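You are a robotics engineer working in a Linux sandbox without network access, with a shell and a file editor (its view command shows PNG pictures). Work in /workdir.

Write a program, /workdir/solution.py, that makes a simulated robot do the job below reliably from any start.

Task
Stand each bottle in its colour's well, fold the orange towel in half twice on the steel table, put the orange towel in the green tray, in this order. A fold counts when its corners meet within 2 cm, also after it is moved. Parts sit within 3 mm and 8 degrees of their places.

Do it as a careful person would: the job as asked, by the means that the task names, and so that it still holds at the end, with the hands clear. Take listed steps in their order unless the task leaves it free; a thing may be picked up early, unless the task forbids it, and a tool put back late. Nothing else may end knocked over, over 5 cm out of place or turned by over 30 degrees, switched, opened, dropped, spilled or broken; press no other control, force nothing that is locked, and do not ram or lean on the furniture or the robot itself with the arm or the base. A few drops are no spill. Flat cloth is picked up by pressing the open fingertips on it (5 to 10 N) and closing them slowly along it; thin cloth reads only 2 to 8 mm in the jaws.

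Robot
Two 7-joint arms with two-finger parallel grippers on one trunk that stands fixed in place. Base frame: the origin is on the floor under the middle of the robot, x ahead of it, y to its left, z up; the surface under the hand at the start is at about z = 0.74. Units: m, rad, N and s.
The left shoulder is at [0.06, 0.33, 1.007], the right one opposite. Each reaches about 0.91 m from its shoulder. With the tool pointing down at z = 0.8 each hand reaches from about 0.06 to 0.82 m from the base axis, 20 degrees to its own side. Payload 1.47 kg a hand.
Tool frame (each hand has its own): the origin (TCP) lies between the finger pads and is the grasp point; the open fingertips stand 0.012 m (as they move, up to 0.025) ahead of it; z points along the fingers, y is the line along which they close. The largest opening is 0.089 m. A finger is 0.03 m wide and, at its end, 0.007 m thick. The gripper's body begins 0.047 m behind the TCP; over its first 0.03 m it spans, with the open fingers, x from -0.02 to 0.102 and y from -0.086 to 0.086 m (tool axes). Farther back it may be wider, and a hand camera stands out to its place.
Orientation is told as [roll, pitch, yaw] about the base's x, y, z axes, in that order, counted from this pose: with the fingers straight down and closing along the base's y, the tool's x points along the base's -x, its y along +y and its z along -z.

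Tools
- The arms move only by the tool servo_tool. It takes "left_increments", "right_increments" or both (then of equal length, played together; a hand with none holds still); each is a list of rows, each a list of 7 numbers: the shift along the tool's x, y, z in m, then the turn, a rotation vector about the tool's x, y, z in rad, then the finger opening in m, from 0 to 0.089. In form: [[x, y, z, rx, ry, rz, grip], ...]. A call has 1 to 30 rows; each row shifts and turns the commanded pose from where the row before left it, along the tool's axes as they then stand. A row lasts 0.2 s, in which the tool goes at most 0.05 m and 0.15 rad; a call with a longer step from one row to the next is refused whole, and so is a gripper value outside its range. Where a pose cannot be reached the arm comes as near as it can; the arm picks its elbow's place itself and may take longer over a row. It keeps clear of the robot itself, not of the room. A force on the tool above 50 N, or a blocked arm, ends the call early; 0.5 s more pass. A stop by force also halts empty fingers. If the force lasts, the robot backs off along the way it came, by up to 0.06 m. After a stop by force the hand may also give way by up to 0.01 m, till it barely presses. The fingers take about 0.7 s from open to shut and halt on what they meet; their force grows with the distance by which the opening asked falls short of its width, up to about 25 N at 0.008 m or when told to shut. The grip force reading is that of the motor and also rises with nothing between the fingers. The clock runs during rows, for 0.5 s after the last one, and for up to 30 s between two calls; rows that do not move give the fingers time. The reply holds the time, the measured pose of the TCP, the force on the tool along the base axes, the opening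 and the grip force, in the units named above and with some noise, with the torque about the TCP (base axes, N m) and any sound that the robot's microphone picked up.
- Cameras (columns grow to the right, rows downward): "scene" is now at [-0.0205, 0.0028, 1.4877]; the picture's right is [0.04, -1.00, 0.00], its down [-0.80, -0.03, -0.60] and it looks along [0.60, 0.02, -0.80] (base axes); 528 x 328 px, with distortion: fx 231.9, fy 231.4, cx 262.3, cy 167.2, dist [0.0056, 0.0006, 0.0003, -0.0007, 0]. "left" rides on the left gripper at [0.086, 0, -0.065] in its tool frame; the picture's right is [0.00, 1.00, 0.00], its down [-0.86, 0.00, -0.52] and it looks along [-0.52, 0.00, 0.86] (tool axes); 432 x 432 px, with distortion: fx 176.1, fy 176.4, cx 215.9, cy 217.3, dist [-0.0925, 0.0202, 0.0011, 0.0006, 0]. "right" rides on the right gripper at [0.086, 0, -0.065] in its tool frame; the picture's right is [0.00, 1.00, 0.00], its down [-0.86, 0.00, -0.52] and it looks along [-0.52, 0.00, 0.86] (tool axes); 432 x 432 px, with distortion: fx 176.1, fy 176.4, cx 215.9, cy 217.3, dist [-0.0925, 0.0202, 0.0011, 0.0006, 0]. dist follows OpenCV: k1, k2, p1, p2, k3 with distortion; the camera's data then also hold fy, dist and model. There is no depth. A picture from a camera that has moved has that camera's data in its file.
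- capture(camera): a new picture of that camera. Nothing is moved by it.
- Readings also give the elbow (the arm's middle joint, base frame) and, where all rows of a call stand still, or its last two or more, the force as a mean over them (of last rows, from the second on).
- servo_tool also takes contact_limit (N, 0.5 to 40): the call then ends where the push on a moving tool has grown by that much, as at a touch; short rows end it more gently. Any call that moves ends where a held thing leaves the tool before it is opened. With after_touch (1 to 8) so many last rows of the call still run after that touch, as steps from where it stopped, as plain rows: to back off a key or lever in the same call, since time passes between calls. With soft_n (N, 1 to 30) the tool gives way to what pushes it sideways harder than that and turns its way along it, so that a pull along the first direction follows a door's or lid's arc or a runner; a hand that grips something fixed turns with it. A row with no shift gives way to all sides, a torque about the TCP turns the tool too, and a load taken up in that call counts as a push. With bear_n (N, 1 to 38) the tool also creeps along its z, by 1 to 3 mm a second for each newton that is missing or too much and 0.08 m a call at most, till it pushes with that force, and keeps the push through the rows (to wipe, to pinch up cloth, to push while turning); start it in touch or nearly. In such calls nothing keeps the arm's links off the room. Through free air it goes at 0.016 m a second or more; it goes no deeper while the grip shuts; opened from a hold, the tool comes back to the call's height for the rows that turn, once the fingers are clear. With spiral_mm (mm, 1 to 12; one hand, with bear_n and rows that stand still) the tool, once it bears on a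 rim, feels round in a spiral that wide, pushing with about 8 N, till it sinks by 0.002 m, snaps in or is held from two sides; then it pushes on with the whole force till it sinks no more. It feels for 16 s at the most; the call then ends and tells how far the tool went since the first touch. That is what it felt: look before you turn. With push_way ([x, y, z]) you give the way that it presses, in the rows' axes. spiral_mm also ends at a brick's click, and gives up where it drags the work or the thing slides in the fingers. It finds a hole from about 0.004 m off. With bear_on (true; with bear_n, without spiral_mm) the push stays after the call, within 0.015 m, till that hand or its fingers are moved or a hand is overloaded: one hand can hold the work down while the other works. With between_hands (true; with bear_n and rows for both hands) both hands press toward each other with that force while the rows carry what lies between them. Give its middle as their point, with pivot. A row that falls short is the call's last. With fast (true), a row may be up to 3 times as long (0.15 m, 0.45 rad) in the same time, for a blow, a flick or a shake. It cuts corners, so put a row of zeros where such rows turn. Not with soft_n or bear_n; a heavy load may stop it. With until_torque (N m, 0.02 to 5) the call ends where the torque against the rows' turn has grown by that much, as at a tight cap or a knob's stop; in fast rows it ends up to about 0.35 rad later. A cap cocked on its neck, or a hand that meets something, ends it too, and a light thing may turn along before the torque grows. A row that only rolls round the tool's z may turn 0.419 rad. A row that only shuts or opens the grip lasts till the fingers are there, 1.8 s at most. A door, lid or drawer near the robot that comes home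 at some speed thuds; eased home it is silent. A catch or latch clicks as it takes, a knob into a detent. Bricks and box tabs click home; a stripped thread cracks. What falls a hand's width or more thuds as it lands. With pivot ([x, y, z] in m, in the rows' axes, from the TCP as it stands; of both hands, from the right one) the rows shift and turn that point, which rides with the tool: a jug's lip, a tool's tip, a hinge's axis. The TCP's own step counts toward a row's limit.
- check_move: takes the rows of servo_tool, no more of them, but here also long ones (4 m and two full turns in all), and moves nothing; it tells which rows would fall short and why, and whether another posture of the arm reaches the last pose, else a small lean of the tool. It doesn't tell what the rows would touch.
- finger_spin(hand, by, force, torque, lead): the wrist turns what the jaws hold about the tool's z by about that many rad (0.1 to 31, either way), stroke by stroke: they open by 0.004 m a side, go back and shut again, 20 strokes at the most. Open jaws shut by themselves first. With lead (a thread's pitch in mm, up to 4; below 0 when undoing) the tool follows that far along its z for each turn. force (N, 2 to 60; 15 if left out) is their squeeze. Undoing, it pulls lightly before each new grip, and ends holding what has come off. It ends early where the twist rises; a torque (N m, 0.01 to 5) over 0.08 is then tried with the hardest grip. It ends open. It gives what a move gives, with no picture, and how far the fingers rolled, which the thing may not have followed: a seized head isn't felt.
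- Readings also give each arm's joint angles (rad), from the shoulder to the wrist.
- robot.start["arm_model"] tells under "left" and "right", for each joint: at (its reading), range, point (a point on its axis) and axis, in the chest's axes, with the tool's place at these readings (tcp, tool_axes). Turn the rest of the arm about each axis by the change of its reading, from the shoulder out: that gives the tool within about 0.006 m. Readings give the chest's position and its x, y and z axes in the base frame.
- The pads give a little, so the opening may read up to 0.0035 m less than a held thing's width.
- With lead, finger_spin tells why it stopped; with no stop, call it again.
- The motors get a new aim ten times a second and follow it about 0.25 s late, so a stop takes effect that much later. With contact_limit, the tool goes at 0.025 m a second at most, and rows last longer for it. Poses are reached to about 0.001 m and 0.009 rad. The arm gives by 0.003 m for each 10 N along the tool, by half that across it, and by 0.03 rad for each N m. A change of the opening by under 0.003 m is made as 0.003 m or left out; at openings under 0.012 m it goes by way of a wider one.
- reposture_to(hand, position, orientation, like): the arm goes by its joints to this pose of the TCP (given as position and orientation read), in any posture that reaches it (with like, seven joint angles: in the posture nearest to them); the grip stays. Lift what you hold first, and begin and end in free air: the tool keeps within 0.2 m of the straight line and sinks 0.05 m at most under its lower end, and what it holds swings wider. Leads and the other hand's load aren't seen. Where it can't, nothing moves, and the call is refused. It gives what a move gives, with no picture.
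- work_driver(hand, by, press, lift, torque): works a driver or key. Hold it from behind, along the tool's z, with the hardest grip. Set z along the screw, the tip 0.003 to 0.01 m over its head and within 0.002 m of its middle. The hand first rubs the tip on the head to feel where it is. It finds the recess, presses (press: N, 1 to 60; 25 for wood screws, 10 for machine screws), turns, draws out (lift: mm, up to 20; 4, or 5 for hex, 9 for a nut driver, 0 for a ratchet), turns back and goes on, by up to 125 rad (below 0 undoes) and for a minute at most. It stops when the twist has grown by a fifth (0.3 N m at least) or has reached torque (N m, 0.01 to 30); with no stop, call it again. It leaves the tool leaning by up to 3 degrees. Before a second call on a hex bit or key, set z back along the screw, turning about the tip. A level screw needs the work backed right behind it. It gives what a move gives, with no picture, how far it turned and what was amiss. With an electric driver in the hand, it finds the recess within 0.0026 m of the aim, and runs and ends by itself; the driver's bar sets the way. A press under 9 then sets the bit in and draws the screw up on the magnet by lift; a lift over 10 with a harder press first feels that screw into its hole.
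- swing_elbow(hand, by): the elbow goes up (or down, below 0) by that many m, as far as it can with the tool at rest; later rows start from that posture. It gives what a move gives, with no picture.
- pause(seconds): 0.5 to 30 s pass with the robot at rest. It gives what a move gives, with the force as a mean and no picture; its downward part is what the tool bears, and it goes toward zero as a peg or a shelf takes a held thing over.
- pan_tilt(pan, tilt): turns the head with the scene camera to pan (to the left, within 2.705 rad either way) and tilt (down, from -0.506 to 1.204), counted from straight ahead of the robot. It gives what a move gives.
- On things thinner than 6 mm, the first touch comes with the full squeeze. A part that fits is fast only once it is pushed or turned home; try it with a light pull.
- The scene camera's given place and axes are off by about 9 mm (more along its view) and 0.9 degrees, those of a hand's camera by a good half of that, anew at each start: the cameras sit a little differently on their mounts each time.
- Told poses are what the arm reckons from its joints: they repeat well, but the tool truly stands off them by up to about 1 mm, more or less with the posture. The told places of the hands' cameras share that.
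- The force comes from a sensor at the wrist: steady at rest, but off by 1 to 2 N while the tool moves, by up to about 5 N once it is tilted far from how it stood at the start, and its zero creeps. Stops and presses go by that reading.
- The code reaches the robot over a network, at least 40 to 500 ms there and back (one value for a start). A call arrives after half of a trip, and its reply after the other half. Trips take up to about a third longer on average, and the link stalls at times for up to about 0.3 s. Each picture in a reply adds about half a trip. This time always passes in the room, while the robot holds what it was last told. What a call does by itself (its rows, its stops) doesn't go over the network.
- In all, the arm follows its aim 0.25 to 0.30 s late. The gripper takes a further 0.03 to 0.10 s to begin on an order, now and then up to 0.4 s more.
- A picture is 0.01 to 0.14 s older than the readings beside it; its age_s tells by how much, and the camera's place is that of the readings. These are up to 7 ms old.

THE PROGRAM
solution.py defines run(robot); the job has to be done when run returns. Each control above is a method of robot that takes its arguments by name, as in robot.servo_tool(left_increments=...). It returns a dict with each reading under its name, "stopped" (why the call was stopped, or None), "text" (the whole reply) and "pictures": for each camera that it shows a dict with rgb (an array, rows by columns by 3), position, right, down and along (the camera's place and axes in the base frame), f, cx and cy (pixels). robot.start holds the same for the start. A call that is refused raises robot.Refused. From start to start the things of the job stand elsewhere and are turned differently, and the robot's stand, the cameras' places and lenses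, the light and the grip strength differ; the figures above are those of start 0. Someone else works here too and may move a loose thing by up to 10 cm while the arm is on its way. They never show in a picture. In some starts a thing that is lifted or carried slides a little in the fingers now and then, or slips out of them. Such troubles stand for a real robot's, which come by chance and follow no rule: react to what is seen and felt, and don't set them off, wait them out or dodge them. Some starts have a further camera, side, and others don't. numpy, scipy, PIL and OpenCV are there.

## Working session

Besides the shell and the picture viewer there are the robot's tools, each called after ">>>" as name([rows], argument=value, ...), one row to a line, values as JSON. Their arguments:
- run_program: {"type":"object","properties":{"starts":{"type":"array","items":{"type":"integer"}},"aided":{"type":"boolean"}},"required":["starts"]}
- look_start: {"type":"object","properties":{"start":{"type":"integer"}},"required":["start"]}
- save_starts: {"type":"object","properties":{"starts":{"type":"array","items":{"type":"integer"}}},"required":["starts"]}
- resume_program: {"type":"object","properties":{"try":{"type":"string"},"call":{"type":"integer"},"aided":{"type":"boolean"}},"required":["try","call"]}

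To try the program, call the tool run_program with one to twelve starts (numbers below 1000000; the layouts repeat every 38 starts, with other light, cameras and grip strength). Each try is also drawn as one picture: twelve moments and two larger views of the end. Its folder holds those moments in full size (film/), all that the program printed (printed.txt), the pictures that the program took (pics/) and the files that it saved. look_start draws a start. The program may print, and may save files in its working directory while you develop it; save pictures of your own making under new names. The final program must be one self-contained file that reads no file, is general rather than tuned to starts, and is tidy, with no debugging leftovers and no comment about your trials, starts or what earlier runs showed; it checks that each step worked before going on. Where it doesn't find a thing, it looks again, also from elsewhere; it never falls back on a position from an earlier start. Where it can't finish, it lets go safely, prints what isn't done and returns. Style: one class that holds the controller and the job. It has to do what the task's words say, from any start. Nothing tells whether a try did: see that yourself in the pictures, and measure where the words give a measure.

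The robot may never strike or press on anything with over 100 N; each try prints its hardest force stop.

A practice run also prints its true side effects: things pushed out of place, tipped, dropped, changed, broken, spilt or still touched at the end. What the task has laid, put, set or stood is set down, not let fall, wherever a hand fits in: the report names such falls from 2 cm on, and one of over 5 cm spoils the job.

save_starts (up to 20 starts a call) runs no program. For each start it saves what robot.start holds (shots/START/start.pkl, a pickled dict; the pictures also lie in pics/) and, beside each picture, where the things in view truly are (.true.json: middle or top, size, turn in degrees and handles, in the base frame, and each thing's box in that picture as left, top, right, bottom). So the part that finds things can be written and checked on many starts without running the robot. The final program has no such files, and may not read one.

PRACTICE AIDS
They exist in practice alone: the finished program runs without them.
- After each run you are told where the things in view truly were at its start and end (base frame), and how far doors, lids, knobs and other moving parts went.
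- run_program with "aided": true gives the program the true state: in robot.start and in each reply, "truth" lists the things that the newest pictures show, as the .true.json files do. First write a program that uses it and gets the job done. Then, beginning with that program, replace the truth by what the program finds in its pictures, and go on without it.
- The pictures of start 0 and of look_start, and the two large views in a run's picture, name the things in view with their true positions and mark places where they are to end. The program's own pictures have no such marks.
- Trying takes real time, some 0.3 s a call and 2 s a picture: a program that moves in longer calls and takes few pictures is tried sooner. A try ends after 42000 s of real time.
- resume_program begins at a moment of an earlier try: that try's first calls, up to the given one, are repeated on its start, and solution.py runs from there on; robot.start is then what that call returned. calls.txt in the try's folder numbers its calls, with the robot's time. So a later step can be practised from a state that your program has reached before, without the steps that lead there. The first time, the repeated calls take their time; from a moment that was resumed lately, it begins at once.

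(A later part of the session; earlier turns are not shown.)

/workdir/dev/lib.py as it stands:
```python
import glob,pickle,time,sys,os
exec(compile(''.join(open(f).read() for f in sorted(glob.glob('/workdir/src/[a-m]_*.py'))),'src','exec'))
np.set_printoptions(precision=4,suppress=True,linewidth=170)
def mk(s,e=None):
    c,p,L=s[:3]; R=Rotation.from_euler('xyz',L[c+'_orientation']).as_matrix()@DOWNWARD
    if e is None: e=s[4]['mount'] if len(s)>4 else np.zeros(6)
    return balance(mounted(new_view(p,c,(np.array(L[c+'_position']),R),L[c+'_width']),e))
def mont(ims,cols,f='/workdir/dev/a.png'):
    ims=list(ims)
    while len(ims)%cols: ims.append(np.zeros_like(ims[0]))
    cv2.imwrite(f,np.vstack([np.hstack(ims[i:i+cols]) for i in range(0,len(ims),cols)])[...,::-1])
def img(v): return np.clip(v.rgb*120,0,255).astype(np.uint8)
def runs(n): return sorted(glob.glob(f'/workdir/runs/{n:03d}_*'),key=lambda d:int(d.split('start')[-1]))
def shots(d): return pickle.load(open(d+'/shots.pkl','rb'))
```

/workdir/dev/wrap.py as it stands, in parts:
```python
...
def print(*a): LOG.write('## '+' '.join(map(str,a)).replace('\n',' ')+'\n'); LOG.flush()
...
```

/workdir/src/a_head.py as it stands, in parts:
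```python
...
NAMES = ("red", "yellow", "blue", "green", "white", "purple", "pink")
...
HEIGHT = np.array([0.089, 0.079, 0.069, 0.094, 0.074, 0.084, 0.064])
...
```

```bash
cd /workdir && ls runs/020_start799; cat runs/020_start799/printed.txt | head -30; for s in 799; do grep -n -E "^##|   T |left the tool" runs/020_start$s/log.txt | cut -c1-260 | head -150; done
```

```text
calls.txt
film
film.png
log.txt
pics
printed.txt
shots.pkl
solution.py
2:   T red [0.506,0.213,0.784,0.0]
3:   T yellow [0.39,0.247,0.779,0.0]
4:   T blue [0.655,0.364,0.774,0.0]
5:   T green [0.507,0.336,0.787,0.0]
6:   T white [0.66,0.244,0.777,0.0]
7:   T purple [0.505,0.413,0.782,0.0]
8:   T pink [0.487,0.523,0.772,0.0]
9:   T towel [[0.384,-0.275,0.741],[0.661,-0.269,0.752],[0.652,0.148,0.766],[0.386,0.146,0.741]] dmax 501
10:   T tray [0.636,-0.463,0.755,0.0]
19:   T leaflet [0.847,-0.048,0.873,0.0]
28:   T towel [[0.355,-0.273,0.741],[0.635,-0.27,0.741],[0.639,0.146,0.741],[0.361,0.148,0.741]] dmax 506
46:## rack [ 0.6898 -0.0495  0.7711 -0.001 ] {'left': array([-0.003 ,  0.0006, -0.0066, -0.0014, -0.0048, -0.0086]), 'right': array([ 0.0034, -0.0038, -0.0092,  0.0021,  0.0009,  0.0061])}
59:## pink left 0.7486349261586688 None [0.4883 0.5247 0.7976] (array([0.4883, 0.5247, 0.74  ]), array([0., 0., 1.]))
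64:## under 0.86 [0.4868 0.5237 0.74  ]
67:## under 1.02 [0.487  0.5237 0.74  ]
73:   T pink [0.487,0.524,0.887,0.0]
77:   T pink [0.548,-0.211,0.929,0.001]
78:## held (array([-0.0329, -0.    ,  0.0479]), array([ 0.5646,  0.0017, -0.8253])) (np.float64(0.5439196774373605), array([-0.0352, -0.    ,  0.0472]), array([ 0.5484,  0.0017, -0.8362])) (np.float64(0.7075489183449026), array([-0.0466, -0.    ,  0.0422]), ar
81:   T pink [0.551,-0.216,0.931,0.01]
82:## held (array([-0.0466, -0.    ,  0.0422]), array([ 0.6853,  0.0016, -0.7283])) (np.float64(0.7549618887191482), array([-0.0474, -0.    ,  0.0424]), array([ 0.691 ,  0.0016, -0.7229])) (np.float64(0.7549618887191482), array([-0.0474, -0.    ,  0.0424]), ar
84:   T pink [0.696,-0.216,0.903,0.01]
86:   T pink [0.695,-0.216,0.836,0.01]
89:   T pink [0.696,-0.217,0.802,0.01]
92:   T pink [0.703,-0.208,0.803,0.003]
96:   T pink [0.701,-0.208,0.902,0.002]
100:   T pink [0.446,0.332,0.929,0.007]
101:## held (array([-0.0329, -0.    ,  0.0479]), array([ 0.5646,  0.0017, -0.8253])) (np.float64(0.4910396358568176), array([-0.0395, -0.    ,  0.0473]), array([ 0.6089,  0.0016, -0.7933])) (np.float64(0.6525460781276805), array([-0.0418,  0.    ,  0.0397]), a
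104:   T pink [0.452,0.33,0.929,0.004]
105:## held (array([-0.0418,  0.    ,  0.0397]), array([ 0.7124,  0.0016, -0.7018])) (np.float64(0.6246551823880844), array([-0.0452, -0.    ,  0.0441]), array([ 0.6873,  0.0016, -0.7264])) (np.float64(0.6486923324191459), array([-0.0472,  0.    ,  0.0274]), a
107:   T pink [0.452,0.33,0.897,0.005]
109:   T pink [0.452,0.331,0.802,0.004]
111:   T pink [0.452,0.33,0.773,0.003]
113:   T pink [0.454,0.329,0.772,0.0]
115:## pink right 0.6342044315649478 None [0.4498 0.3305 0.7973] (array([0.4498, 0.3305, 0.74  ]), array([0., 0., 1.]))
121:## under 0.88 [0.4535 0.3307 0.74  ]
124:## under 1.03 [0.454  0.3302 0.74  ]
130:   T pink [0.453,0.33,0.887,0.0]
134:   T pink [0.549,-0.215,0.93,0.0]
135:## held (array([-0.0248, -0.    ,  0.0516]), array([ 0.4323,  0.0018, -0.9017])) (np.float64(0.5113189770047933), array([-0.0257, -0.    ,  0.0535]), array([ 0.411 ,  0.0018, -0.9116])) (np.float64(0.5141451258959417), array([-0.0456, -0.    ,  0.0442]), a
137:   T pink [0.69,-0.214,0.897,0.0]
139:   T pink [0.687,-0.214,0.832,0.0]
142:   T pink [0.69,-0.215,0.777,0.0]
148:## blue left 0.5933905713841039 None [0.6568 0.3647 0.7967] (array([0.6568, 0.3647, 0.74  ]), array([0., 0., 1.]))
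154:## under 0.83 [0.6555 0.365  0.74  ]
157:## under 0.97 [0.6555 0.3647 0.74  ]
161:116 229 take_bottle<rack_the_bottles l  p[0.6545, 0.3657, 0.9071] F[-0.1, -0.2, -0.4] M[0.03, -0.02, 0.02] w0.0000 g23 q[-0.1, 0.2, 0.0, 2.1, 0.1, 0.4, -0.1] stopped in row 6 (left hand): the held thing left the tool; the commanded pose is now the  
163:   T blue [0.687,0.315,0.76,0.09]
178:## white left 0.6124805366026895 None [0.6608 0.2447 0.799 ] (array([0.6608, 0.2447, 0.74  ]), array([0., 0., 1.]))
183:## under 1.1 [0.6603 0.2445 0.74  ]
186:## under 1.1 [0.6603 0.2447 0.74  ]
192:   T white [0.66,0.245,0.892,0.0]
196:   T white [0.55,-0.105,0.929,0.0]
197:## held (array([-0.0265,  0.    ,  0.0543]), array([ 0.4368, -0.0027, -0.8996])) (np.float64(0.838568202555389), array([-0.0277,  0.    ,  0.0573]), array([ 0.4368, -0.0027, -0.8996])) (np.float64(0.8443553596146872), array([-0.0344,  0.    ,  0.0671]), ar
199:   T white [0.688,-0.105,0.897,0.001]
201:   T white [0.69,-0.104,0.836,0.0]
204:   T white [0.69,-0.105,0.782,0.0]
210:## yellow left 0.24882876381595187 None [0.3905 0.246  0.804 ] (array([0.3905, 0.246 , 0.74  ]), array([0., 0., 1.]))
215:## under 1.07 [0.3905 0.2477 0.74  ]
218:## under 1.14 [0.3905 0.248  0.74  ]
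224:   T yellow [0.39,0.248,0.894,0.0]
228:   T yellow [0.551,0.061,0.935,0.0]
229:## held (array([-0.0009, -0.    ,  0.0642]), array([ 0.007,  0.002, -1.   ])) (np.float64(0.7335042593992981), array([-0.0024, -0.    ,  0.0649]), array([-0.0151,  0.002 , -0.9999])) (np.float64(0.7335042593992981), array([-0.0024, -0.    ,  0.0649]), arra
231:   T yellow [0.69,0.061,0.903,0.001]
233:   T yellow [0.69,0.06,0.841,0.001]
236:   T yellow [0.69,0.06,0.785,0.001]
242:## purple left 0.872597346848802 None [0.5058 0.414  0.809 ] (array([0.5058, 0.414 , 0.74  ]), array([0., 0., 1.]))
247:## under 0.79 [0.5048 0.4135 0.74  ]
250:## under 0.91 [0.505  0.4135 0.74  ]
256:   T purple [0.504,0.415,0.896,0.0]
260:   T purple [0.55,-0.159,0.937,0.001]
261:## held (array([-0.0388,  0.    ,  0.0573]), array([ 0.5638, -0.0058, -0.8259])) (np.float64(0.5011280175545166), array([-0.0397,  0.    ,  0.0579]), array([ 0.544 , -0.0058, -0.8391])) (np.float64(0.5392383823488928), array([-0.0576,  0.    ,  0.0521]), a
263:   T purple [0.691,-0.158,0.908,0.001]
265:   T purple [0.69,-0.16,0.843,0.0]
268:   T purple [0.689,-0.159,0.787,0.0]
274:## red left 0.2950139307582881 None [0.507 0.212 0.814] (array([0.507, 0.212, 0.74 ]), array([0., 0., 1.]))
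279:## under 1.12 [0.5068 0.2137 0.74  ]
282:## under 1.18 [0.507  0.2137 0.74  ]
288:   T red [0.506,0.214,0.899,0.0]
290:213 398 travel<carry_bottle l rep p[0.5278, 0.1746, 0.9631] F[0.1, -1.1, -1.4] M[0.14, -0.02, 0.03] w0.0000 g22 q[0.3, 0.1, 0.0, 2.0, 0.0, 1.1, -0.5] stopped (left hand): the held thing left the tool; the commanded pose is now the measured  
295:   T red [0.47,0.116,0.757,0.091]
305:## red left 0.48799044218604415 [0.4498 0.3305 0.74  ] [0.4582 0.0976 0.7706] (array([0.4974, 0.152 , 0.756 ]), array([-0.584 , -0.8118,  0.    ]))
310:## under 1.02 [0.4971 0.1518 0.756 ]
313:## under 0.24 [0.477  0.1254 0.756 ]
328:## red left 0.48944211396403325 [0.4498 0.3305 0.74  ] [0.4578 0.0976 0.7706] (array([0.4978, 0.1514, 0.756 ]), array([-0.5961, -0.8029,  0.    ]))
333:## under 1.02 [0.4984 0.1525 0.756 ]
336:## under 0.25 [0.4772 0.1262 0.756 ]
351:## red left 0.4889826721856085 [0.4498 0.3305 0.74  ] [0.458  0.0977 0.7706] (array([0.4977, 0.1517, 0.756 ]), array([-0.592 , -0.8059,  0.    ]))
356:## under 1.02 [0.4979 0.1523 0.756 ]
359:## under -1.0 None
374:## green left 0.37793951216344107 None [0.5078 0.3357 0.819 ] (array([0.5078, 0.3357, 0.74  ]), array([0., 0., 1.]))
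379:## under 1.03 [0.5078 0.3362 0.74  ]
382:## under 1.15 [0.5075 0.3367 0.74  ]
388:   T green [0.507,0.337,0.902,0.001]
392:   T green [0.549,-0.049,0.942,0.001]
393:## held (array([-0.0195,  0.    ,  0.0767]), array([ 0.2503, -0.0029, -0.9682])) (np.float64(0.746299235516369), array([-0.0206, -0.    ,  0.0759]), array([ 0.2555, -0.0029, -0.9668])) (np.float64(0.746299235516369), array([-0.0206, -0.    ,  0.0759]), arr
395:   T green [0.69,-0.048,0.913,0.0]
397:   T green [0.69,-0.049,0.848,0.001]
400:   T green [0.69,-0.049,0.792,0.001]
406:## red left 0.4874033347778767 [0.4698 0.3305 0.74  ] [0.4587 0.0975 0.7706] (array([0.4976, 0.1521, 0.756 ]), array([-0.5799, -0.8147,  0.    ]))
411:## under 1.03 [0.4974 0.1523 0.756 ]
414:## under 0.24 [0.4769 0.1272 0.756 ]
429:## red left 0.4854974727201852 [0.4698 0.3305 0.74  ] [0.4593 0.0976 0.7706] (array([0.4971, 0.153 , 0.756 ]), array([-0.5635, -0.8261,  0.    ]))
434:## under 1.03 [0.4976 0.1518 0.756 ]
437:## under -1.0 None
452:## red left 0.48684358994620935 [0.4698 0.3305 0.74  ] [0.4584 0.0973 0.7706] (array([0.497 , 0.1521, 0.756 ]), array([-0.5758, -0.8176,  0.    ]))
457:## under 1.03 [0.4984 0.1528 0.756 ]
460:## under 0.14 [0.4846 0.1169 0.756 ]
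475:## blue left 4.731969445989965 [0.4698 0.3305 0.74  ] [0.6957 0.3029 0.7688] (array([0.6726, 0.3438, 0.76  ]), array([ 0.4913, -0.871 ,  0.    ]))
480:## under 0.95 [0.6717 0.3437 0.76  ]
483:## under 0.96 [0.6714 0.3446 0.76  ]
489:   T blue [0.688,0.315,0.875,0.09]
491:382 706 travel<carry_bottle l rep p[0.4813, 0.3324, 0.9426] F[0.1, -1.4, -0.3] M[0.17, -0.02, 0.12] w0.0000 g22 q[0.2, -0.4, -0.2, 2.7, -0.9, 0.5, 1.2] stopped (left hand): the held thing left the tool; the commanded pose is now the measured  
497:   T blue [0.365,0.228,0.76,0.09]
507:## blue left 0.5138457352351069 [0.4698 0.3305 0.74  ] [0.3516 0.2238 0.7701] (array([0.3961, 0.2389, 0.76  ]), array([-0.9471, -0.321 ,  0.    ]))
512:## under 0.78 [0.3912 0.2424 0.76  ]
515:## under 0.71 [0.3952 0.2414 0.76  ]
519:   T blue [0.364,0.231,0.76,0.09]
522:   T blue [0.365,0.231,0.874,0.09]
526:   T blue [0.47,0.331,0.939,0.0]
527:## held (array([-0.0372, -0.    ,  0.033 ]), array([ 0.8771,  0.0052, -0.4803])) (np.float64(0.6774982982552713), array([-0.0411, -0.    ,  0.0368]), array([ 0.8906,  0.0052, -0.4547])) (np.float64(0.6774982982552713), array([-0.0411, -0.    ,  0.0368]), a
529:   T blue [0.471,0.331,0.898,0.0]
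531:   T blue [0.469,0.33,0.802,0.0]
533:   T blue [0.471,0.33,0.786,0.001]
535:   T blue [0.47,0.33,0.774,0.0]
537:## blue left 1.1476352001826065 None [0.4698 0.3305 0.7952] (array([0.4698, 0.3305, 0.74  ]), array([0., 0., 1.]))
542:## under 0.91 [0.4705 0.331  0.74  ]
545:## under 1.03 [0.47   0.3307 0.74  ]
551:   T blue [0.469,0.331,0.89,0.0]
555:   T blue [0.55,0.006,0.933,0.0]
556:## held (array([-0.0132, -0.    ,  0.0545]), array([ 0.2455,  0.    , -0.9694])) (np.float64(0.7755065707925392), array([-0.0149, -0.    ,  0.0551]), array([ 0.2208, -0.    , -0.9753])) (np.float64(0.7755065707925392), array([-0.0149, -0.    ,  0.0551]), a
558:   T blue [0.69,0.006,0.9,0.0]
560:   T blue [0.69,0.007,0.835,0.0]
563:   T blue [0.69,0.006,0.78,0.0]
569:## bottles False
578:## towel [ 0.5037 -0.054   0.74  ] [0.2808 0.4131] 0.9707267316013418
608:   T red [0.472,0.033,0.757,0.091]
609:   T towel [[0.45,-0.363,0.741],[0.464,-0.344,0.741],[0.622,0.006,0.741],[0.366,0.034,0.741]] dmax 407
610:## towel [ 0.4577 -0.1455  0.74  ] [0.1813 0.3918] 0.9189270848471688
611:## fold False
615:## packet edge [0.5689 0.0313 0.74  ]
624:   T red [0.433,0.054,0.757,0.089]
625:   T towel [[0.449,-0.362,0.741],[0.464,-0.344,0.741],[0.581,-0.053,0.815],[0.408,0.037,0.741]] dmax 401
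626:## peek 0.0
636:   T red [0.408,0.082,0.756,0.09]
637:   T towel [[0.448,-0.362,0.741],[0.461,-0.345,0.741],[0.481,-0.044,0.741],[0.424,-0.2,0.758]] dmax 319
638:## RES cycle0 kind 0 pic 147 dmax 319 along [-162.0, -145.0, 156.0] z [-17.0, -17.0, -17.0]
641:## strokeF [-0.1, -0.4, -1.2]
645:   T towel [[0.448,-0.361,0.741],[0.461,-0.345,0.741],[0.482,-0.016,0.741],[0.416,-0.186,0.761]] dmax 346
646:## RES stroke kind 0 pic 148 dmax 346 along [-175.0, -159.0, 170.0] z [-20.0, -20.0, -20.0]
709:## RES tray kind 3 pic 166 dmax 346 along [-18.0, -1.0, 111.0] z [-20.0, -20.0, -20.0]
```

```bash
cd /workdir && sed -n 60,100p runs/020_start799/log.txt | cut -c1-330; echo; sed -n 155,165p runs/020_start799/log.txt | cut -c1-260; head -5 runs/020_start799/calls.txt
```

```text
47 98 travel<take_bottle l  p[0.5504, 0.4206, 0.9997] F[0.1, -0.2, -0.2] M[0.02, 0.02, 0.01] w0.0888 g0 q[-0.2, 0.0, 0.0, 2.0, 0.0, 1.1, -0.2]  
48 100 travel<take_bottle l rep p[0.4891, 0.5246, 0.9546] F[0.1, -0.3, -0.1] M[0.05, 0.02, 0.03] w0.0888 g0 q[-0.4, -0.3, 0.0, 2.6, -0.2, 0.2, 0.3]  
49 102 take_bottle<rack_the_bottles l  p[0.4881, 0.5255, 0.8903] F[0.0, -0.2, -0.1] M[0.04, -0.01, 0.03] w0.0888 g0 q[-0.8, -0.1, 0.3, 2.7, -0.6, -0.0, 0.6]  
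50 pic16 left bottle_under<take_bottle
## under 0.86 [0.4868 0.5237 0.74  ]
51 105 take_bottle<rack_the_bottles l  p[0.4859, 0.5234, 0.8396] F[-0.1, 0.0, 0.0] M[0.01, -0.01, 0.0] w0.0424 g0 q[-1.0, 0.1, 0.4, 2.4, -1.9, 0.0, 1.8]  
52 pic17 left bottle_under<take_bottle
## under 1.02 [0.487  0.5237 0.74  ]
53 108 take_bottle<rack_the_bottles l {'contact_limit': 3} p[0.4877, 0.5233, 0.7982] F[0.1, -0.2, 0.0] M[0.04, 0.02, 0.03] w0.0424 g0 q[-1.2, 0.3, 0.6, 2.4, -2.2, 0.1, 2.1]  
54 111 take_bottle<rack_the_bottles l  p[0.4875, 0.5231, 0.7981] F[0.0, -0.1, 0.1] M[0.03, 0.01, 0.02] w0.0300 g27 q[-1.2, 0.3, 0.6, 2.4, -2.2, 0.1, 2.1]  
55 pic18 left take_bottle<rack_the_bottles
56 114 take_bottle<rack_the_bottles l  p[0.4866, 0.5246, 0.9129] F[0.1, -0.2, -0.3] M[0.04, 0.01, 0.02] w0.0300 g27 q[-0.6, -0.2, 0.1, 2.7, -0.4, 0.0, 0.4]  
57 pic19 left take_bottle<rack_the_bottles
   T pink [0.487,0.524,0.887,0.0]
58 116 travel<carry_bottle l  p[0.4872, 0.5235, 0.9551] F[0.2, -0.2, -0.3] M[0.04, 0.03, 0.03] w0.0300 g28 q[-0.4, -0.3, 0.0, 2.6, -0.2, 0.2, 0.3]  
59 120 travel<carry_bottle l rep p[0.5504, -0.2129, 0.955] F[0.1, -0.1, -0.7] M[-0.01, -0.01, 0.0] w0.0295 g26 q[0.9, 0.6, 0.0, 1.5, -0.4, 0.5, 0.6]  
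60 pic20 left carry_bottle<seat_bottle
   T pink [0.548,-0.211,0.929,0.001]
## held (array([-0.0329, -0.    ,  0.0479]), array([ 0.5646,  0.0017, -0.8253])) (np.float64(0.5439196774373605), array([-0.0352, -0.    ,  0.0472]), array([ 0.5484,  0.0017, -0.8362])) (np.float64(0.7075489183449026), array([-0.0466, -0.    ,  0.0422]), array([ 0.6853,  0.0016, -0.7283]))
61 123 travel<carry_bottle l rep p[0.5495, -0.2154, 0.9574] F[0.0, -0.4, -0.8] M[0.04, -0.03, 0.04] w0.0295 g27 q[0.9, 0.6, -0.0, 1.5, -0.8, 0.6, 1.3]  
62 pic21 left carry_bottle<seat_bottle
   T pink [0.551,-0.216,0.931,0.01]
## held (array([-0.0466, -0.    ,  0.0422]), array([ 0.6853,  0.0016, -0.7283])) (np.float64(0.7549618887191482), array([-0.0474, -0.    ,  0.0424]), array([ 0.691 ,  0.0016, -0.7229])) (np.float64(0.7549618887191482), array([-0.0474, -0.    ,  0.0424]), array([ 0.691 ,  0.0016, -0.7229]))
63 126 carry_bottle<seat_bottle l  p[0.6949, -0.2155, 0.9289] F[0.2, -0.3, -0.2] M[0.03, 0.03, 0.05] w0.0295 g26 q[0.7, 1.0, 0.1, 0.8, -0.7, 0.7, 0.9]  
   T pink [0.696,-0.216,0.903,0.01]
64 128 seat_bottle<rack_the_bottles l  p[0.6943, -0.2162, 0.8626] F[0.2, -0.1, -0.4] M[0.0, 0.03, 0.01] w0.0295 g26 q[0.8, 1.1, 0.0, 0.9, -0.7, 0.6, 1.0]  
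   T pink [0.695,-0.216,0.836,0.01]
65 pic22 left seat_bottle<rack_the_bottles
66 131 seat_bottle<rack_the_bottles l {'contact_limit': 3} p[0.6945, -0.217, 0.8282] F[-0.2, -0.6, 0.0] M[0.02, 0.0, 0.03] w0.0295 g26 q[0.8, 1.2, -0.0, 0.9, -0.7, 0.5, 1.0] stopped in row 11 (left hand): the force on the tool changed by as much as was asked; the  
   T pink [0.696,-0.217,0.802,0.01]
67 pic23 left seat_bottle<rack_the_bottles
68 143 seat_bottle<rack_the_bottles l {'bear_n': 6, 'spiral_mm': 5} p[0.7028, -0.2076, 0.8286] F[0.7, 0.7, 5.9] M[0.15, 0.03, 0.02] w0.0295 g26 q[0.7, 1.2, -0.0, 0.9, -0.7, 0.5, 1.0]  a turn about the tool's z of: [4.189, -2.618] the left tool went since the first touch: [0.008, 0.0098, 0.0005] chest position: [-0.0, 0.0001, 1.0
   T pink [0.703,-0.208,0.803,0.003]
69 145 seat_bottle<rack_the_bottles l {'bear_n': 6} p[0.7029, -0.2077, 0.8286] F[0.7, 0.5, 5.8] M[0.15, 0.01, 0.03] w0.0295 g26 q[0.7, 1.2, -0.0, 0.9, -0.7, 0.5, 1.0]  
70 pic24 left seat_bottle<rack_the_bottles
71 148 rise<seat_bottle l  p[0.7005, -0.2082, 0.9279] F[0.2, -0.7, -0.7] M[0.07, -0.01, 0.06] w0.0295 g26 q[0.7, 1.0, 0.0, 0.9, -0.6, 0.6, 0.9]  
   T pink [0.701,-0.208,0.902,0.002]
72 150 travel<carry_bottle l  p[0.5498, -0.2089, 0.955] F[0.6, -1.3, -0.3] M[0.12, 0.08, 0.09] w0.0295 g26 q[1.0, 0.6, -0.1, 1.6, -0.8, 0.5, 1.2]  
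73 153 travel<carry_bottle l rep p[0.4496, 0.331, 0.9546] F[0.2, -0.1, -0.8] M[0.01, -0.01, 0.01] w0.0295 g26 q[-0.0, -0.6, -0.0, 2.8, 0.5, 0.3, -0.7]  
74 pic25 left carry_bottle<stand_bottle
   T pink [0.446,0.332,0.929,0.007]

111 220 take_bottle<rack_the_bottles l  p[0.6557, 0.3641, 0.8392] F[-0.6, -0.6, -0.4] M[0.08, -0.1, 0.04] w0.0516 g0 q[-0.1, 0.4, 0.0, 2.1, 0.1, 0.2, -0.1]  
112 pic36 left bottle_under<take_bottle
## under 0.97 [0.6555 0.3647 0.74  ]
113 224 take_bottle<rack_the_bottles l {'contact_limit': 3} p[0.6555, 0.3656, 0.7972] F[0.0, -0.3, 0.0] M[0.05, -0.01, 0.03] w0.0516 g0 q[-0.1, 0.5, 0.0, 2.1, 0.1, 0.1, -0.2]  
114 227 take_bottle<rack_the_bottles l  p[0.655, 0.3655, 0.7967] F[-0.2, -0.5, 0.3] M[0.07, -0.02, 0.03] w0.0389 g24 q[-0.1, 0.5, 0.0, 2.1, 0.1, 0.1, -0.2]  
115 pic37 left take_bottle<rack_the_bottles
116 229 take_bottle<rack_the_bottles l  p[0.6545, 0.3657, 0.9071] F[-0.1, -0.2, -0.4] M[0.03, -0.02, 0.02] w0.0000 g23 q[-0.1, 0.2, 0.0, 2.1, 0.1, 0.4, -0.1] stopped in row 6 (left hand): the held thing left the tool; the commanded pose is now the  
117 pic38 left take_bottle<rack_the_bottles
   T blue [0.687,0.315,0.76,0.09]
118 232 travel<park l  p[0.5489, 0.3659, 0.9551] F[0.2, -0.6, -0.1] M[0.06, 0.02, 0.05] w0.0000 g23 q[-0.1, -0.2, -0.0, 2.4, 0.1, 0.4, -0.1]  
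119 234 travel<park l rep p[0.3597, 0.4602, 1.0198] F[0.0, -0.4, -0.3] M[0.05, -0.01, 0.02] w0.0000 g23 q[-0.4, -0.7, -0.0, 2.5, 0.1, 1.1, -0.5]  
1 3.7 s reposture_to
2 4.1 s capture
3 8.4 s reposture_to
4 8.8 s capture
5 10.8 s reposture_to
```

```bash
cd /workdir && for s in 801 823 831; do echo == $s; grep -n -B6 -A4 "left the tool" runs/020_start$s/log.txt | cut -c1-200 | head -40; done; grep -A12 EXC runs/020_start831/log.txt | cut -c1-1200
```

```text
== 801
231-169 pic59 left take_bottle<rack_the_bottles
232-   T red [0.512,0.423,0.785,0.0]
233-170 299 take_bottle<rack_the_bottles l  p[0.5148, 0.4235, 0.9293] F[-0.2, -0.6, -0.5] M[0.1, -0.03, -0.01] w0.0308 g20 q[-0.2, 0.0, 0.0, 2.1, 0.0, 1.0, 0.1]  
234-171 pic60 left take_bottle<rack_the_bottles
235-   T red [0.513,0.423,0.9,0.001]
236-172 300 travel<carry_bottle l  p[0.5155, 0.4234, 0.9549] F[0.0, -0.6, 0.1] M[0.1, 0.0, -0.01] w0.0308 g20 q[-0.2, -0.0, 0.0, 2.1, 0.0, 1.1, 0.1]  
237:173 302 travel<carry_bottle l rep p[0.5612, 0.236, 0.9652] F[0.2, -3.9, 1.7] M[0.29, 0.06, -0.03] w0.0000 g17 q[0.2, 0.1, 0.0, 1.9, 0.0, 1.1, -0.7] stopped (left hand): the held thing left the too
238-174 303 travel<park l  p[0.5502, 0.2426, 0.9651] F[-0.1, -0.6, 0.4] M[0.1, -0.01, -0.02] w0.0000 g17 q[0.2, 0.1, 0.0, 1.9, -0.0, 1.1, -0.7]  
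239-175 305 travel<park l rep p[0.3598, 0.4604, 1.0198] F[0.1, -0.5, 0.0] M[0.09, 0.01, 0.0] w0.0000 g17 q[-0.4, -0.7, -0.0, 2.5, 0.1, 1.1, -0.5]  
240-176 308 travel<look_from l rep p[0.4904, 0.1688, 1.0005] F[-0.6, -0.3, -0.4] M[0.08, -0.1, -0.02] w0.0000 g17 q[0.5, -0.2, 0.0, 2.2, -0.6, 1.0, 1.6]  
241-177 310 look_from<survey_bottles l  p[0.4896, 0.1703, 0.9991] F[0.0, -0.4, -0.4] M[0.07, -0.02, 0.01] w0.0888 g0 q[0.5, -0.2, 0.0, 2.2, -0.6, 1.0, 1.6]  
== 823
132-99 172 take_bottle<rack_the_bottles l  p[0.6167, 0.3837, 0.841] F[-0.1, 0.2, 0.2] M[0.0, 0.01, -0.03] w0.0467 g0 q[-0.1, 0.3, 0.0, 2.3, 0.2, 0.1, -0.3]  
133-100 pic34 left bottle_under<take_bottle
134-## under 1.17 [0.6171 0.3832 0.74  ]
135-101 175 take_bottle<rack_the_bottles l {'contact_limit': 3} p[0.6171, 0.3834, 0.8001] F[0.4, 0.3, -0.1] M[-0.02, 0.03, -0.03] w0.0467 g0 q[-0.2, 0.4, 0.1, 2.3, 0.3, 0.0, -0.4]  
136-102 177 take_bottle<rack_the_bottles l  p[0.617, 0.3835, 0.8001] F[0.0, 0.3, 0.0] M[-0.03, -0.01, -0.03] w0.0340 g24 q[-0.2, 0.4, 0.1, 2.3, 0.3, 0.0, -0.4]  
137-103 pic35 left take_bottle<rack_the_bottles
138:104 179 take_bottle<rack_the_bottles l  p[0.6169, 0.3838, 0.9046] F[0.1, 0.1, -0.4] M[0.0, 0.01, -0.01] w0.0000 g23 q[-0.1, 0.1, -0.0, 2.2, 0.2, 0.3, -0.2] stopped in row 6 (left hand): the held t
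139-105 pic36 left take_bottle<rack_the_bottles
140-   T white [0.614,0.384,0.777,0.0]
141-106 181 travel<park l  p[0.548, 0.3842, 0.955] F[0.1, 0.2, -0.5] M[-0.01, -0.02, -0.04] w0.0000 g23 q[-0.1, -0.2, -0.0, 2.4, 0.1, 0.4, -0.2]  
142-107 183 travel<park l rep p[0.3601, 0.4604, 1.0198] F[0.5, 0.3, 0.4] M[-0.02, 0.1, -0.03] w0.0000 g22 q[-0.4, -0.7, -0.0, 2.5, 0.1, 1.1, -0.5]  
== 831
168-121 pic43 left take_bottle<rack_the_bottles
169-   T yellow [0.529,0.432,0.78,0.0]
170-122 196 take_bottle<rack_the_bottles l  p[0.5274, 0.4302, 0.9195] F[1.2, -0.9, -0.4] M[0.12, 0.13, 0.07] w0.0268 g25 q[-0.2, -0.1, 0.0, 2.5, -0.1, 0.3, 0.1]  
171-123 pic44 left take_bottle<rack_the_bottles
172-   T yellow [0.53,0.431,0.895,0.0]
173-124 197 travel<carry_bottle l  p[0.5272, 0.431, 0.9546] F[1.1, -0.9, -0.3] M[0.12, 0.12, 0.08] w0.0268 g25 q[-0.2, -0.2, 0.0, 2.5, -0.0, 0.4, 0.1]  
174:125 198 travel<carry_bottle l rep p[0.5975, 0.2842, 0.9596] F[1.5, -7.8, -2.8] M[0.65, -0.06, 0.25] w0.0000 g21 q[0.0, -0.0, 0.0, 2.2, 0.3, 0.5, -0.5] stopped (left hand): the held thing left the 
175-126 200 travel<park l rep p[0.3603, 0.46, 1.0208] F[0.3, -0.5, -0.1] M[0.08, 0.04, 0.02] w0.0000 g22 q[-0.4, -0.7, -0.0, 2.5, 0.1, 1.1, -0.5]  
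176-127 203 travel<look_from l rep p[0.5374, 0.12, 0.9999] F[1.6, -0.6, 0.5] M[0.05, 0.21, 0.1] w0.0000 g22 q[0.5, 0.0, 0.1, 2.0, -0.6, 1.0, 1.6]  
177-128 204 look_from<survey_bottles l  p[0.5371, 0.1212, 1.0003] F[1.4, -0.4, 0.6] M[0.02, 0.17, 0.08] w0.0883 g0 q[0.5, 0.0, 0.1, 2.0, -0.6, 1.1, 1.6]  
178-129 pic45 left look_from<survey_bottles
## EXC Traceback (most recent call last):   File "solution.py", line 1421, in run     try: job.work()          ~~~~~~~~^^   File "solution.py", line 1333, in work     print("tray", self.put_towel_in_tray())                   ~~~~~~~~~~~~~~~~~~~~~~^^   File "solution.py", line 1417, in put_towel_in_tray     r=Job.put_towel_in_tray(self); self.peek('right',at(self.tray.centre,TRAY_FLOOR),self.tray.u,'tray'); return r   File "solution.py", line 1321, in put_towel_in_tray     self.find_towel()     ~~~~~~~~~~~~~~~^^   File "solution.py", line 1046, in find_towel     self.towel = self.find_patch("towel", TABLE + 0.003, size)                  ~~~~~~~~~~~~~~~^^^^^^^^^^^^^^^^^^^^^^^^^^^^^^   File "solution.py", line 733, in find_patch     raise RuntimeError(f"the {name} was not found") RuntimeError: the towel was not found 
## wall 4128
```

```bash
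cd /workdir && cat > dev/t15.py <<'E'
from lib import *
for d in runs(19)+runs(20):
    S=shots(d)
    for i,s in enumerate(S):
        w=s[4]['where']
        if w[0] in('carry_bottle',) and s[3]:
            k=s[4]['locals']['k']; held=s[4]['locals']['held']
            t=[t for t in s[3] if t['name'].startswith(NAMES[k]) and 'bottle' in t['name']]
            if not t: print(d[-3:],i,'none'); continue
            t=t[0]; v=mk(s); p,R=v.pose
            c=(np.array(t['centre'])-p)@R; e=c-(held[0]+held[1]*HEIGHT[k]/2)
            print(d[-3:],i,NAMES[k][:3],(e*1000).round(1),t.get('tilt'),end=' | ' if 0 else '\n') if abs(e).max()>.002 or t.get('tilt',0)>2 else None
print(t)
E
cd dev && python3 t15.py; grep -n -E "^## (pink|under|held|bottles)|T pink" ../runs/020_start831/log.txt | cut -c1-200 | head -40
```

```text
799 20 pin [-2.4 -0.6 -1.7] 1
799 21 pin [7.8 0.1 1.5] 10
799 25 pin [-2.7 -0.  -2.5] 7
799 26 pin [ 1.2 -0.2  1.8] 4
799 47 whi [-1.4  1.1  3. ] 0
804 83 gre [-0.9  2.3 -0.2] 0
806 24 pin [ 0.9 -2.4  1.1] 0
806 25 pin [ 7.9 -1.4  2.2] 11
806 30 pin [ 7.6 -0.3  1.7] 10
810 19 pin [0.3 0.2 5. ] 0
819 20 pin [-2.   0.  -0.3] 0
824 19 pin [4.2 0.3 1.8] 0
824 34 blu [ 3.  -0.3  1.3] 0
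824 42 whi [3.3 0.2 1.3] 0
824 58 pur [ 2.7 -0.8  1.1] 1
824 66 red [ 2.3 -0.5 -0.2] 0
824 74 gre [ 2.4 -0.9  0.8] 1
827 56 yel [10.4 -0.1  0.2] 11
831 19 pin [ 0.9  0.3 -0.6] 4
831 20 pin [20.8  0.2 -7.1] 8
831 28 blu [3.3 0.3 1.1] 0
831 37 whi [3.  0.4 0.8] 0
831 74 gre [2.8 0.7 0.6] 0
831 83 red [ 2.1 -0.9  2. ] 0
{'name': 'red care bottle', 'centre': [0.599, 0.063, 0.939], 'size': [0.032, 0.032, 0.089], 'yaw': 140.0, 'tilt': 0, 'foot_top_z': [0.895, 0.984]}
8:   T pink [0.438,0.144,0.773,0.004]
49:## pink right 0.6112204798142755 None [0.4353 0.1438 0.7973] (array([0.4353, 0.1438, 0.74  ]), array([0., 0., 1.]))
55:## under 0.63 [0.4353 0.1463 0.74  ]
58:## under 0.72 [0.4351 0.146  0.74  ]
62:   T pink [0.436,0.146,0.773,0.004]
65:   T pink [0.435,0.146,0.888,0.004]
69:   T pink [0.597,-0.263,0.93,0.004]
70:## held (array([-0.0256, -0.    ,  0.0516]), array([ 0.435 , -0.    , -0.9004])) (np.float64(0.3772686753765535), array([-0.0282, -0.    ,  0.0517]), array([ 0.4455, -0.    , -0.8953])) (np.float64
73:   T pink [0.601,-0.264,0.945,0.008]
74:## held (array([-0.0506,  0.    ,  0.0556]), array([ 0.575 , -0.    , -0.8181])) (np.float64(0.6285670057342276), array([-0.0495,  0.    ,  0.0558]), array([ 0.5557, -0.    , -0.8314])) (np.float64
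76:   T pink [0.751,-0.265,0.915,0.008]
78:   T pink [0.75,-0.264,0.85,0.008]
81:   T pink [0.75,-0.264,0.803,0.006]
85:   T pink [0.755,-0.265,0.802,0.0]
94:## under 0.87 [0.5221 0.3003 0.74  ]
97:## under 0.95 [0.5218 0.3003 0.74  ]
108:## held (array([-0.0259, -0.    ,  0.0517]), array([ 0.4341, -0.    , -0.9009])) (np.float64(0.7829445643592592), array([-0.0272, -0.    ,  0.0544]), array([ 0.4078, -0.    , -0.9131])) (np.float6
129:## under 1.05 [0.6626 0.4585 0.74  ]
132:## under 1.12 [0.6623 0.4583 0.74  ]
144:## held (array([-0.0335,  0.    ,  0.049 ]), array([ 0.5638,  0.0017, -0.8259])) (np.float64(0.8006348718683313), array([-0.0336,  0.    ,  0.0483]), array([ 0.5582,  0.0017, -0.8297])) (np.float6
162:## under 0.96 [0.5271 0.4305 0.74  ]
165:## under 1.05 [0.5268 0.4303 0.74  ]
194:## under 0.73 [0.6137 0.329  0.7535]
197:## under 0.89 [0.6111 0.3299 0.7535]
208:## held (array([-0.0495,  0.    ,  0.0328]), array([ 0.955 , -0.0016, -0.2965])) (np.float64(0.6958430114788686), array([-0.051 ,  0.    ,  0.0312]), array([ 0.9531, -0.0016, -0.3025])) (np.float6
222:## under 0.89 [0.4556 0.3223 0.74  ]
225:## under 1.02 [0.4553 0.3223 0.74  ]
237:## held (array([-0.0285,  0.    ,  0.0584]), array([ 0.4368,  0.0018, -0.8996])) (np.float64(0.6770166396640854), array([-0.0304, -0.    ,  0.0589]), array([ 0.4339,  0.0018, -0.901 ])) (np.float6
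256:## under 0.95 [0.6103 0.246  0.74  ]
259:## under 1.06 [0.6103 0.2463 0.74  ]
271:## held (array([-0.0299,  0.    ,  0.062 ]), array([ 0.4386,  0.0045, -0.8987])) (np.float64(0.49439821931562145), array([-0.0323, -0.    ,  0.0663]), array([ 0.4143,  0.0045, -0.9101])) (np.float
291:## under 0.81 [0.6088 0.3035 0.74  ]
294:## under 0.99 [0.6088 0.3038 0.74  ]
305:## held (array([-0.0446, -0.    ,  0.065 ]), array([ 0.5663,  0.0074, -0.8242])) (np.float64(0.6434135751418488), array([-0.0459, -0.    ,  0.0665]), array([ 0.5553,  0.0074, -0.8316])) (np.float6
326:## under 0.89 [0.7678 0.2243 0.74  ]
329:## under 0.98 [0.7683 0.225  0.74  ]
340:## held (array([-0.0415, -0.    ,  0.0616]), array([ 0.5655, -0.0016, -0.8248])) (np.float64(0.763267752848384), array([-0.0427,  0.    ,  0.0611]), array([ 0.577 , -0.0016, -0.8167])) (np.float64
353:## bottles True
```

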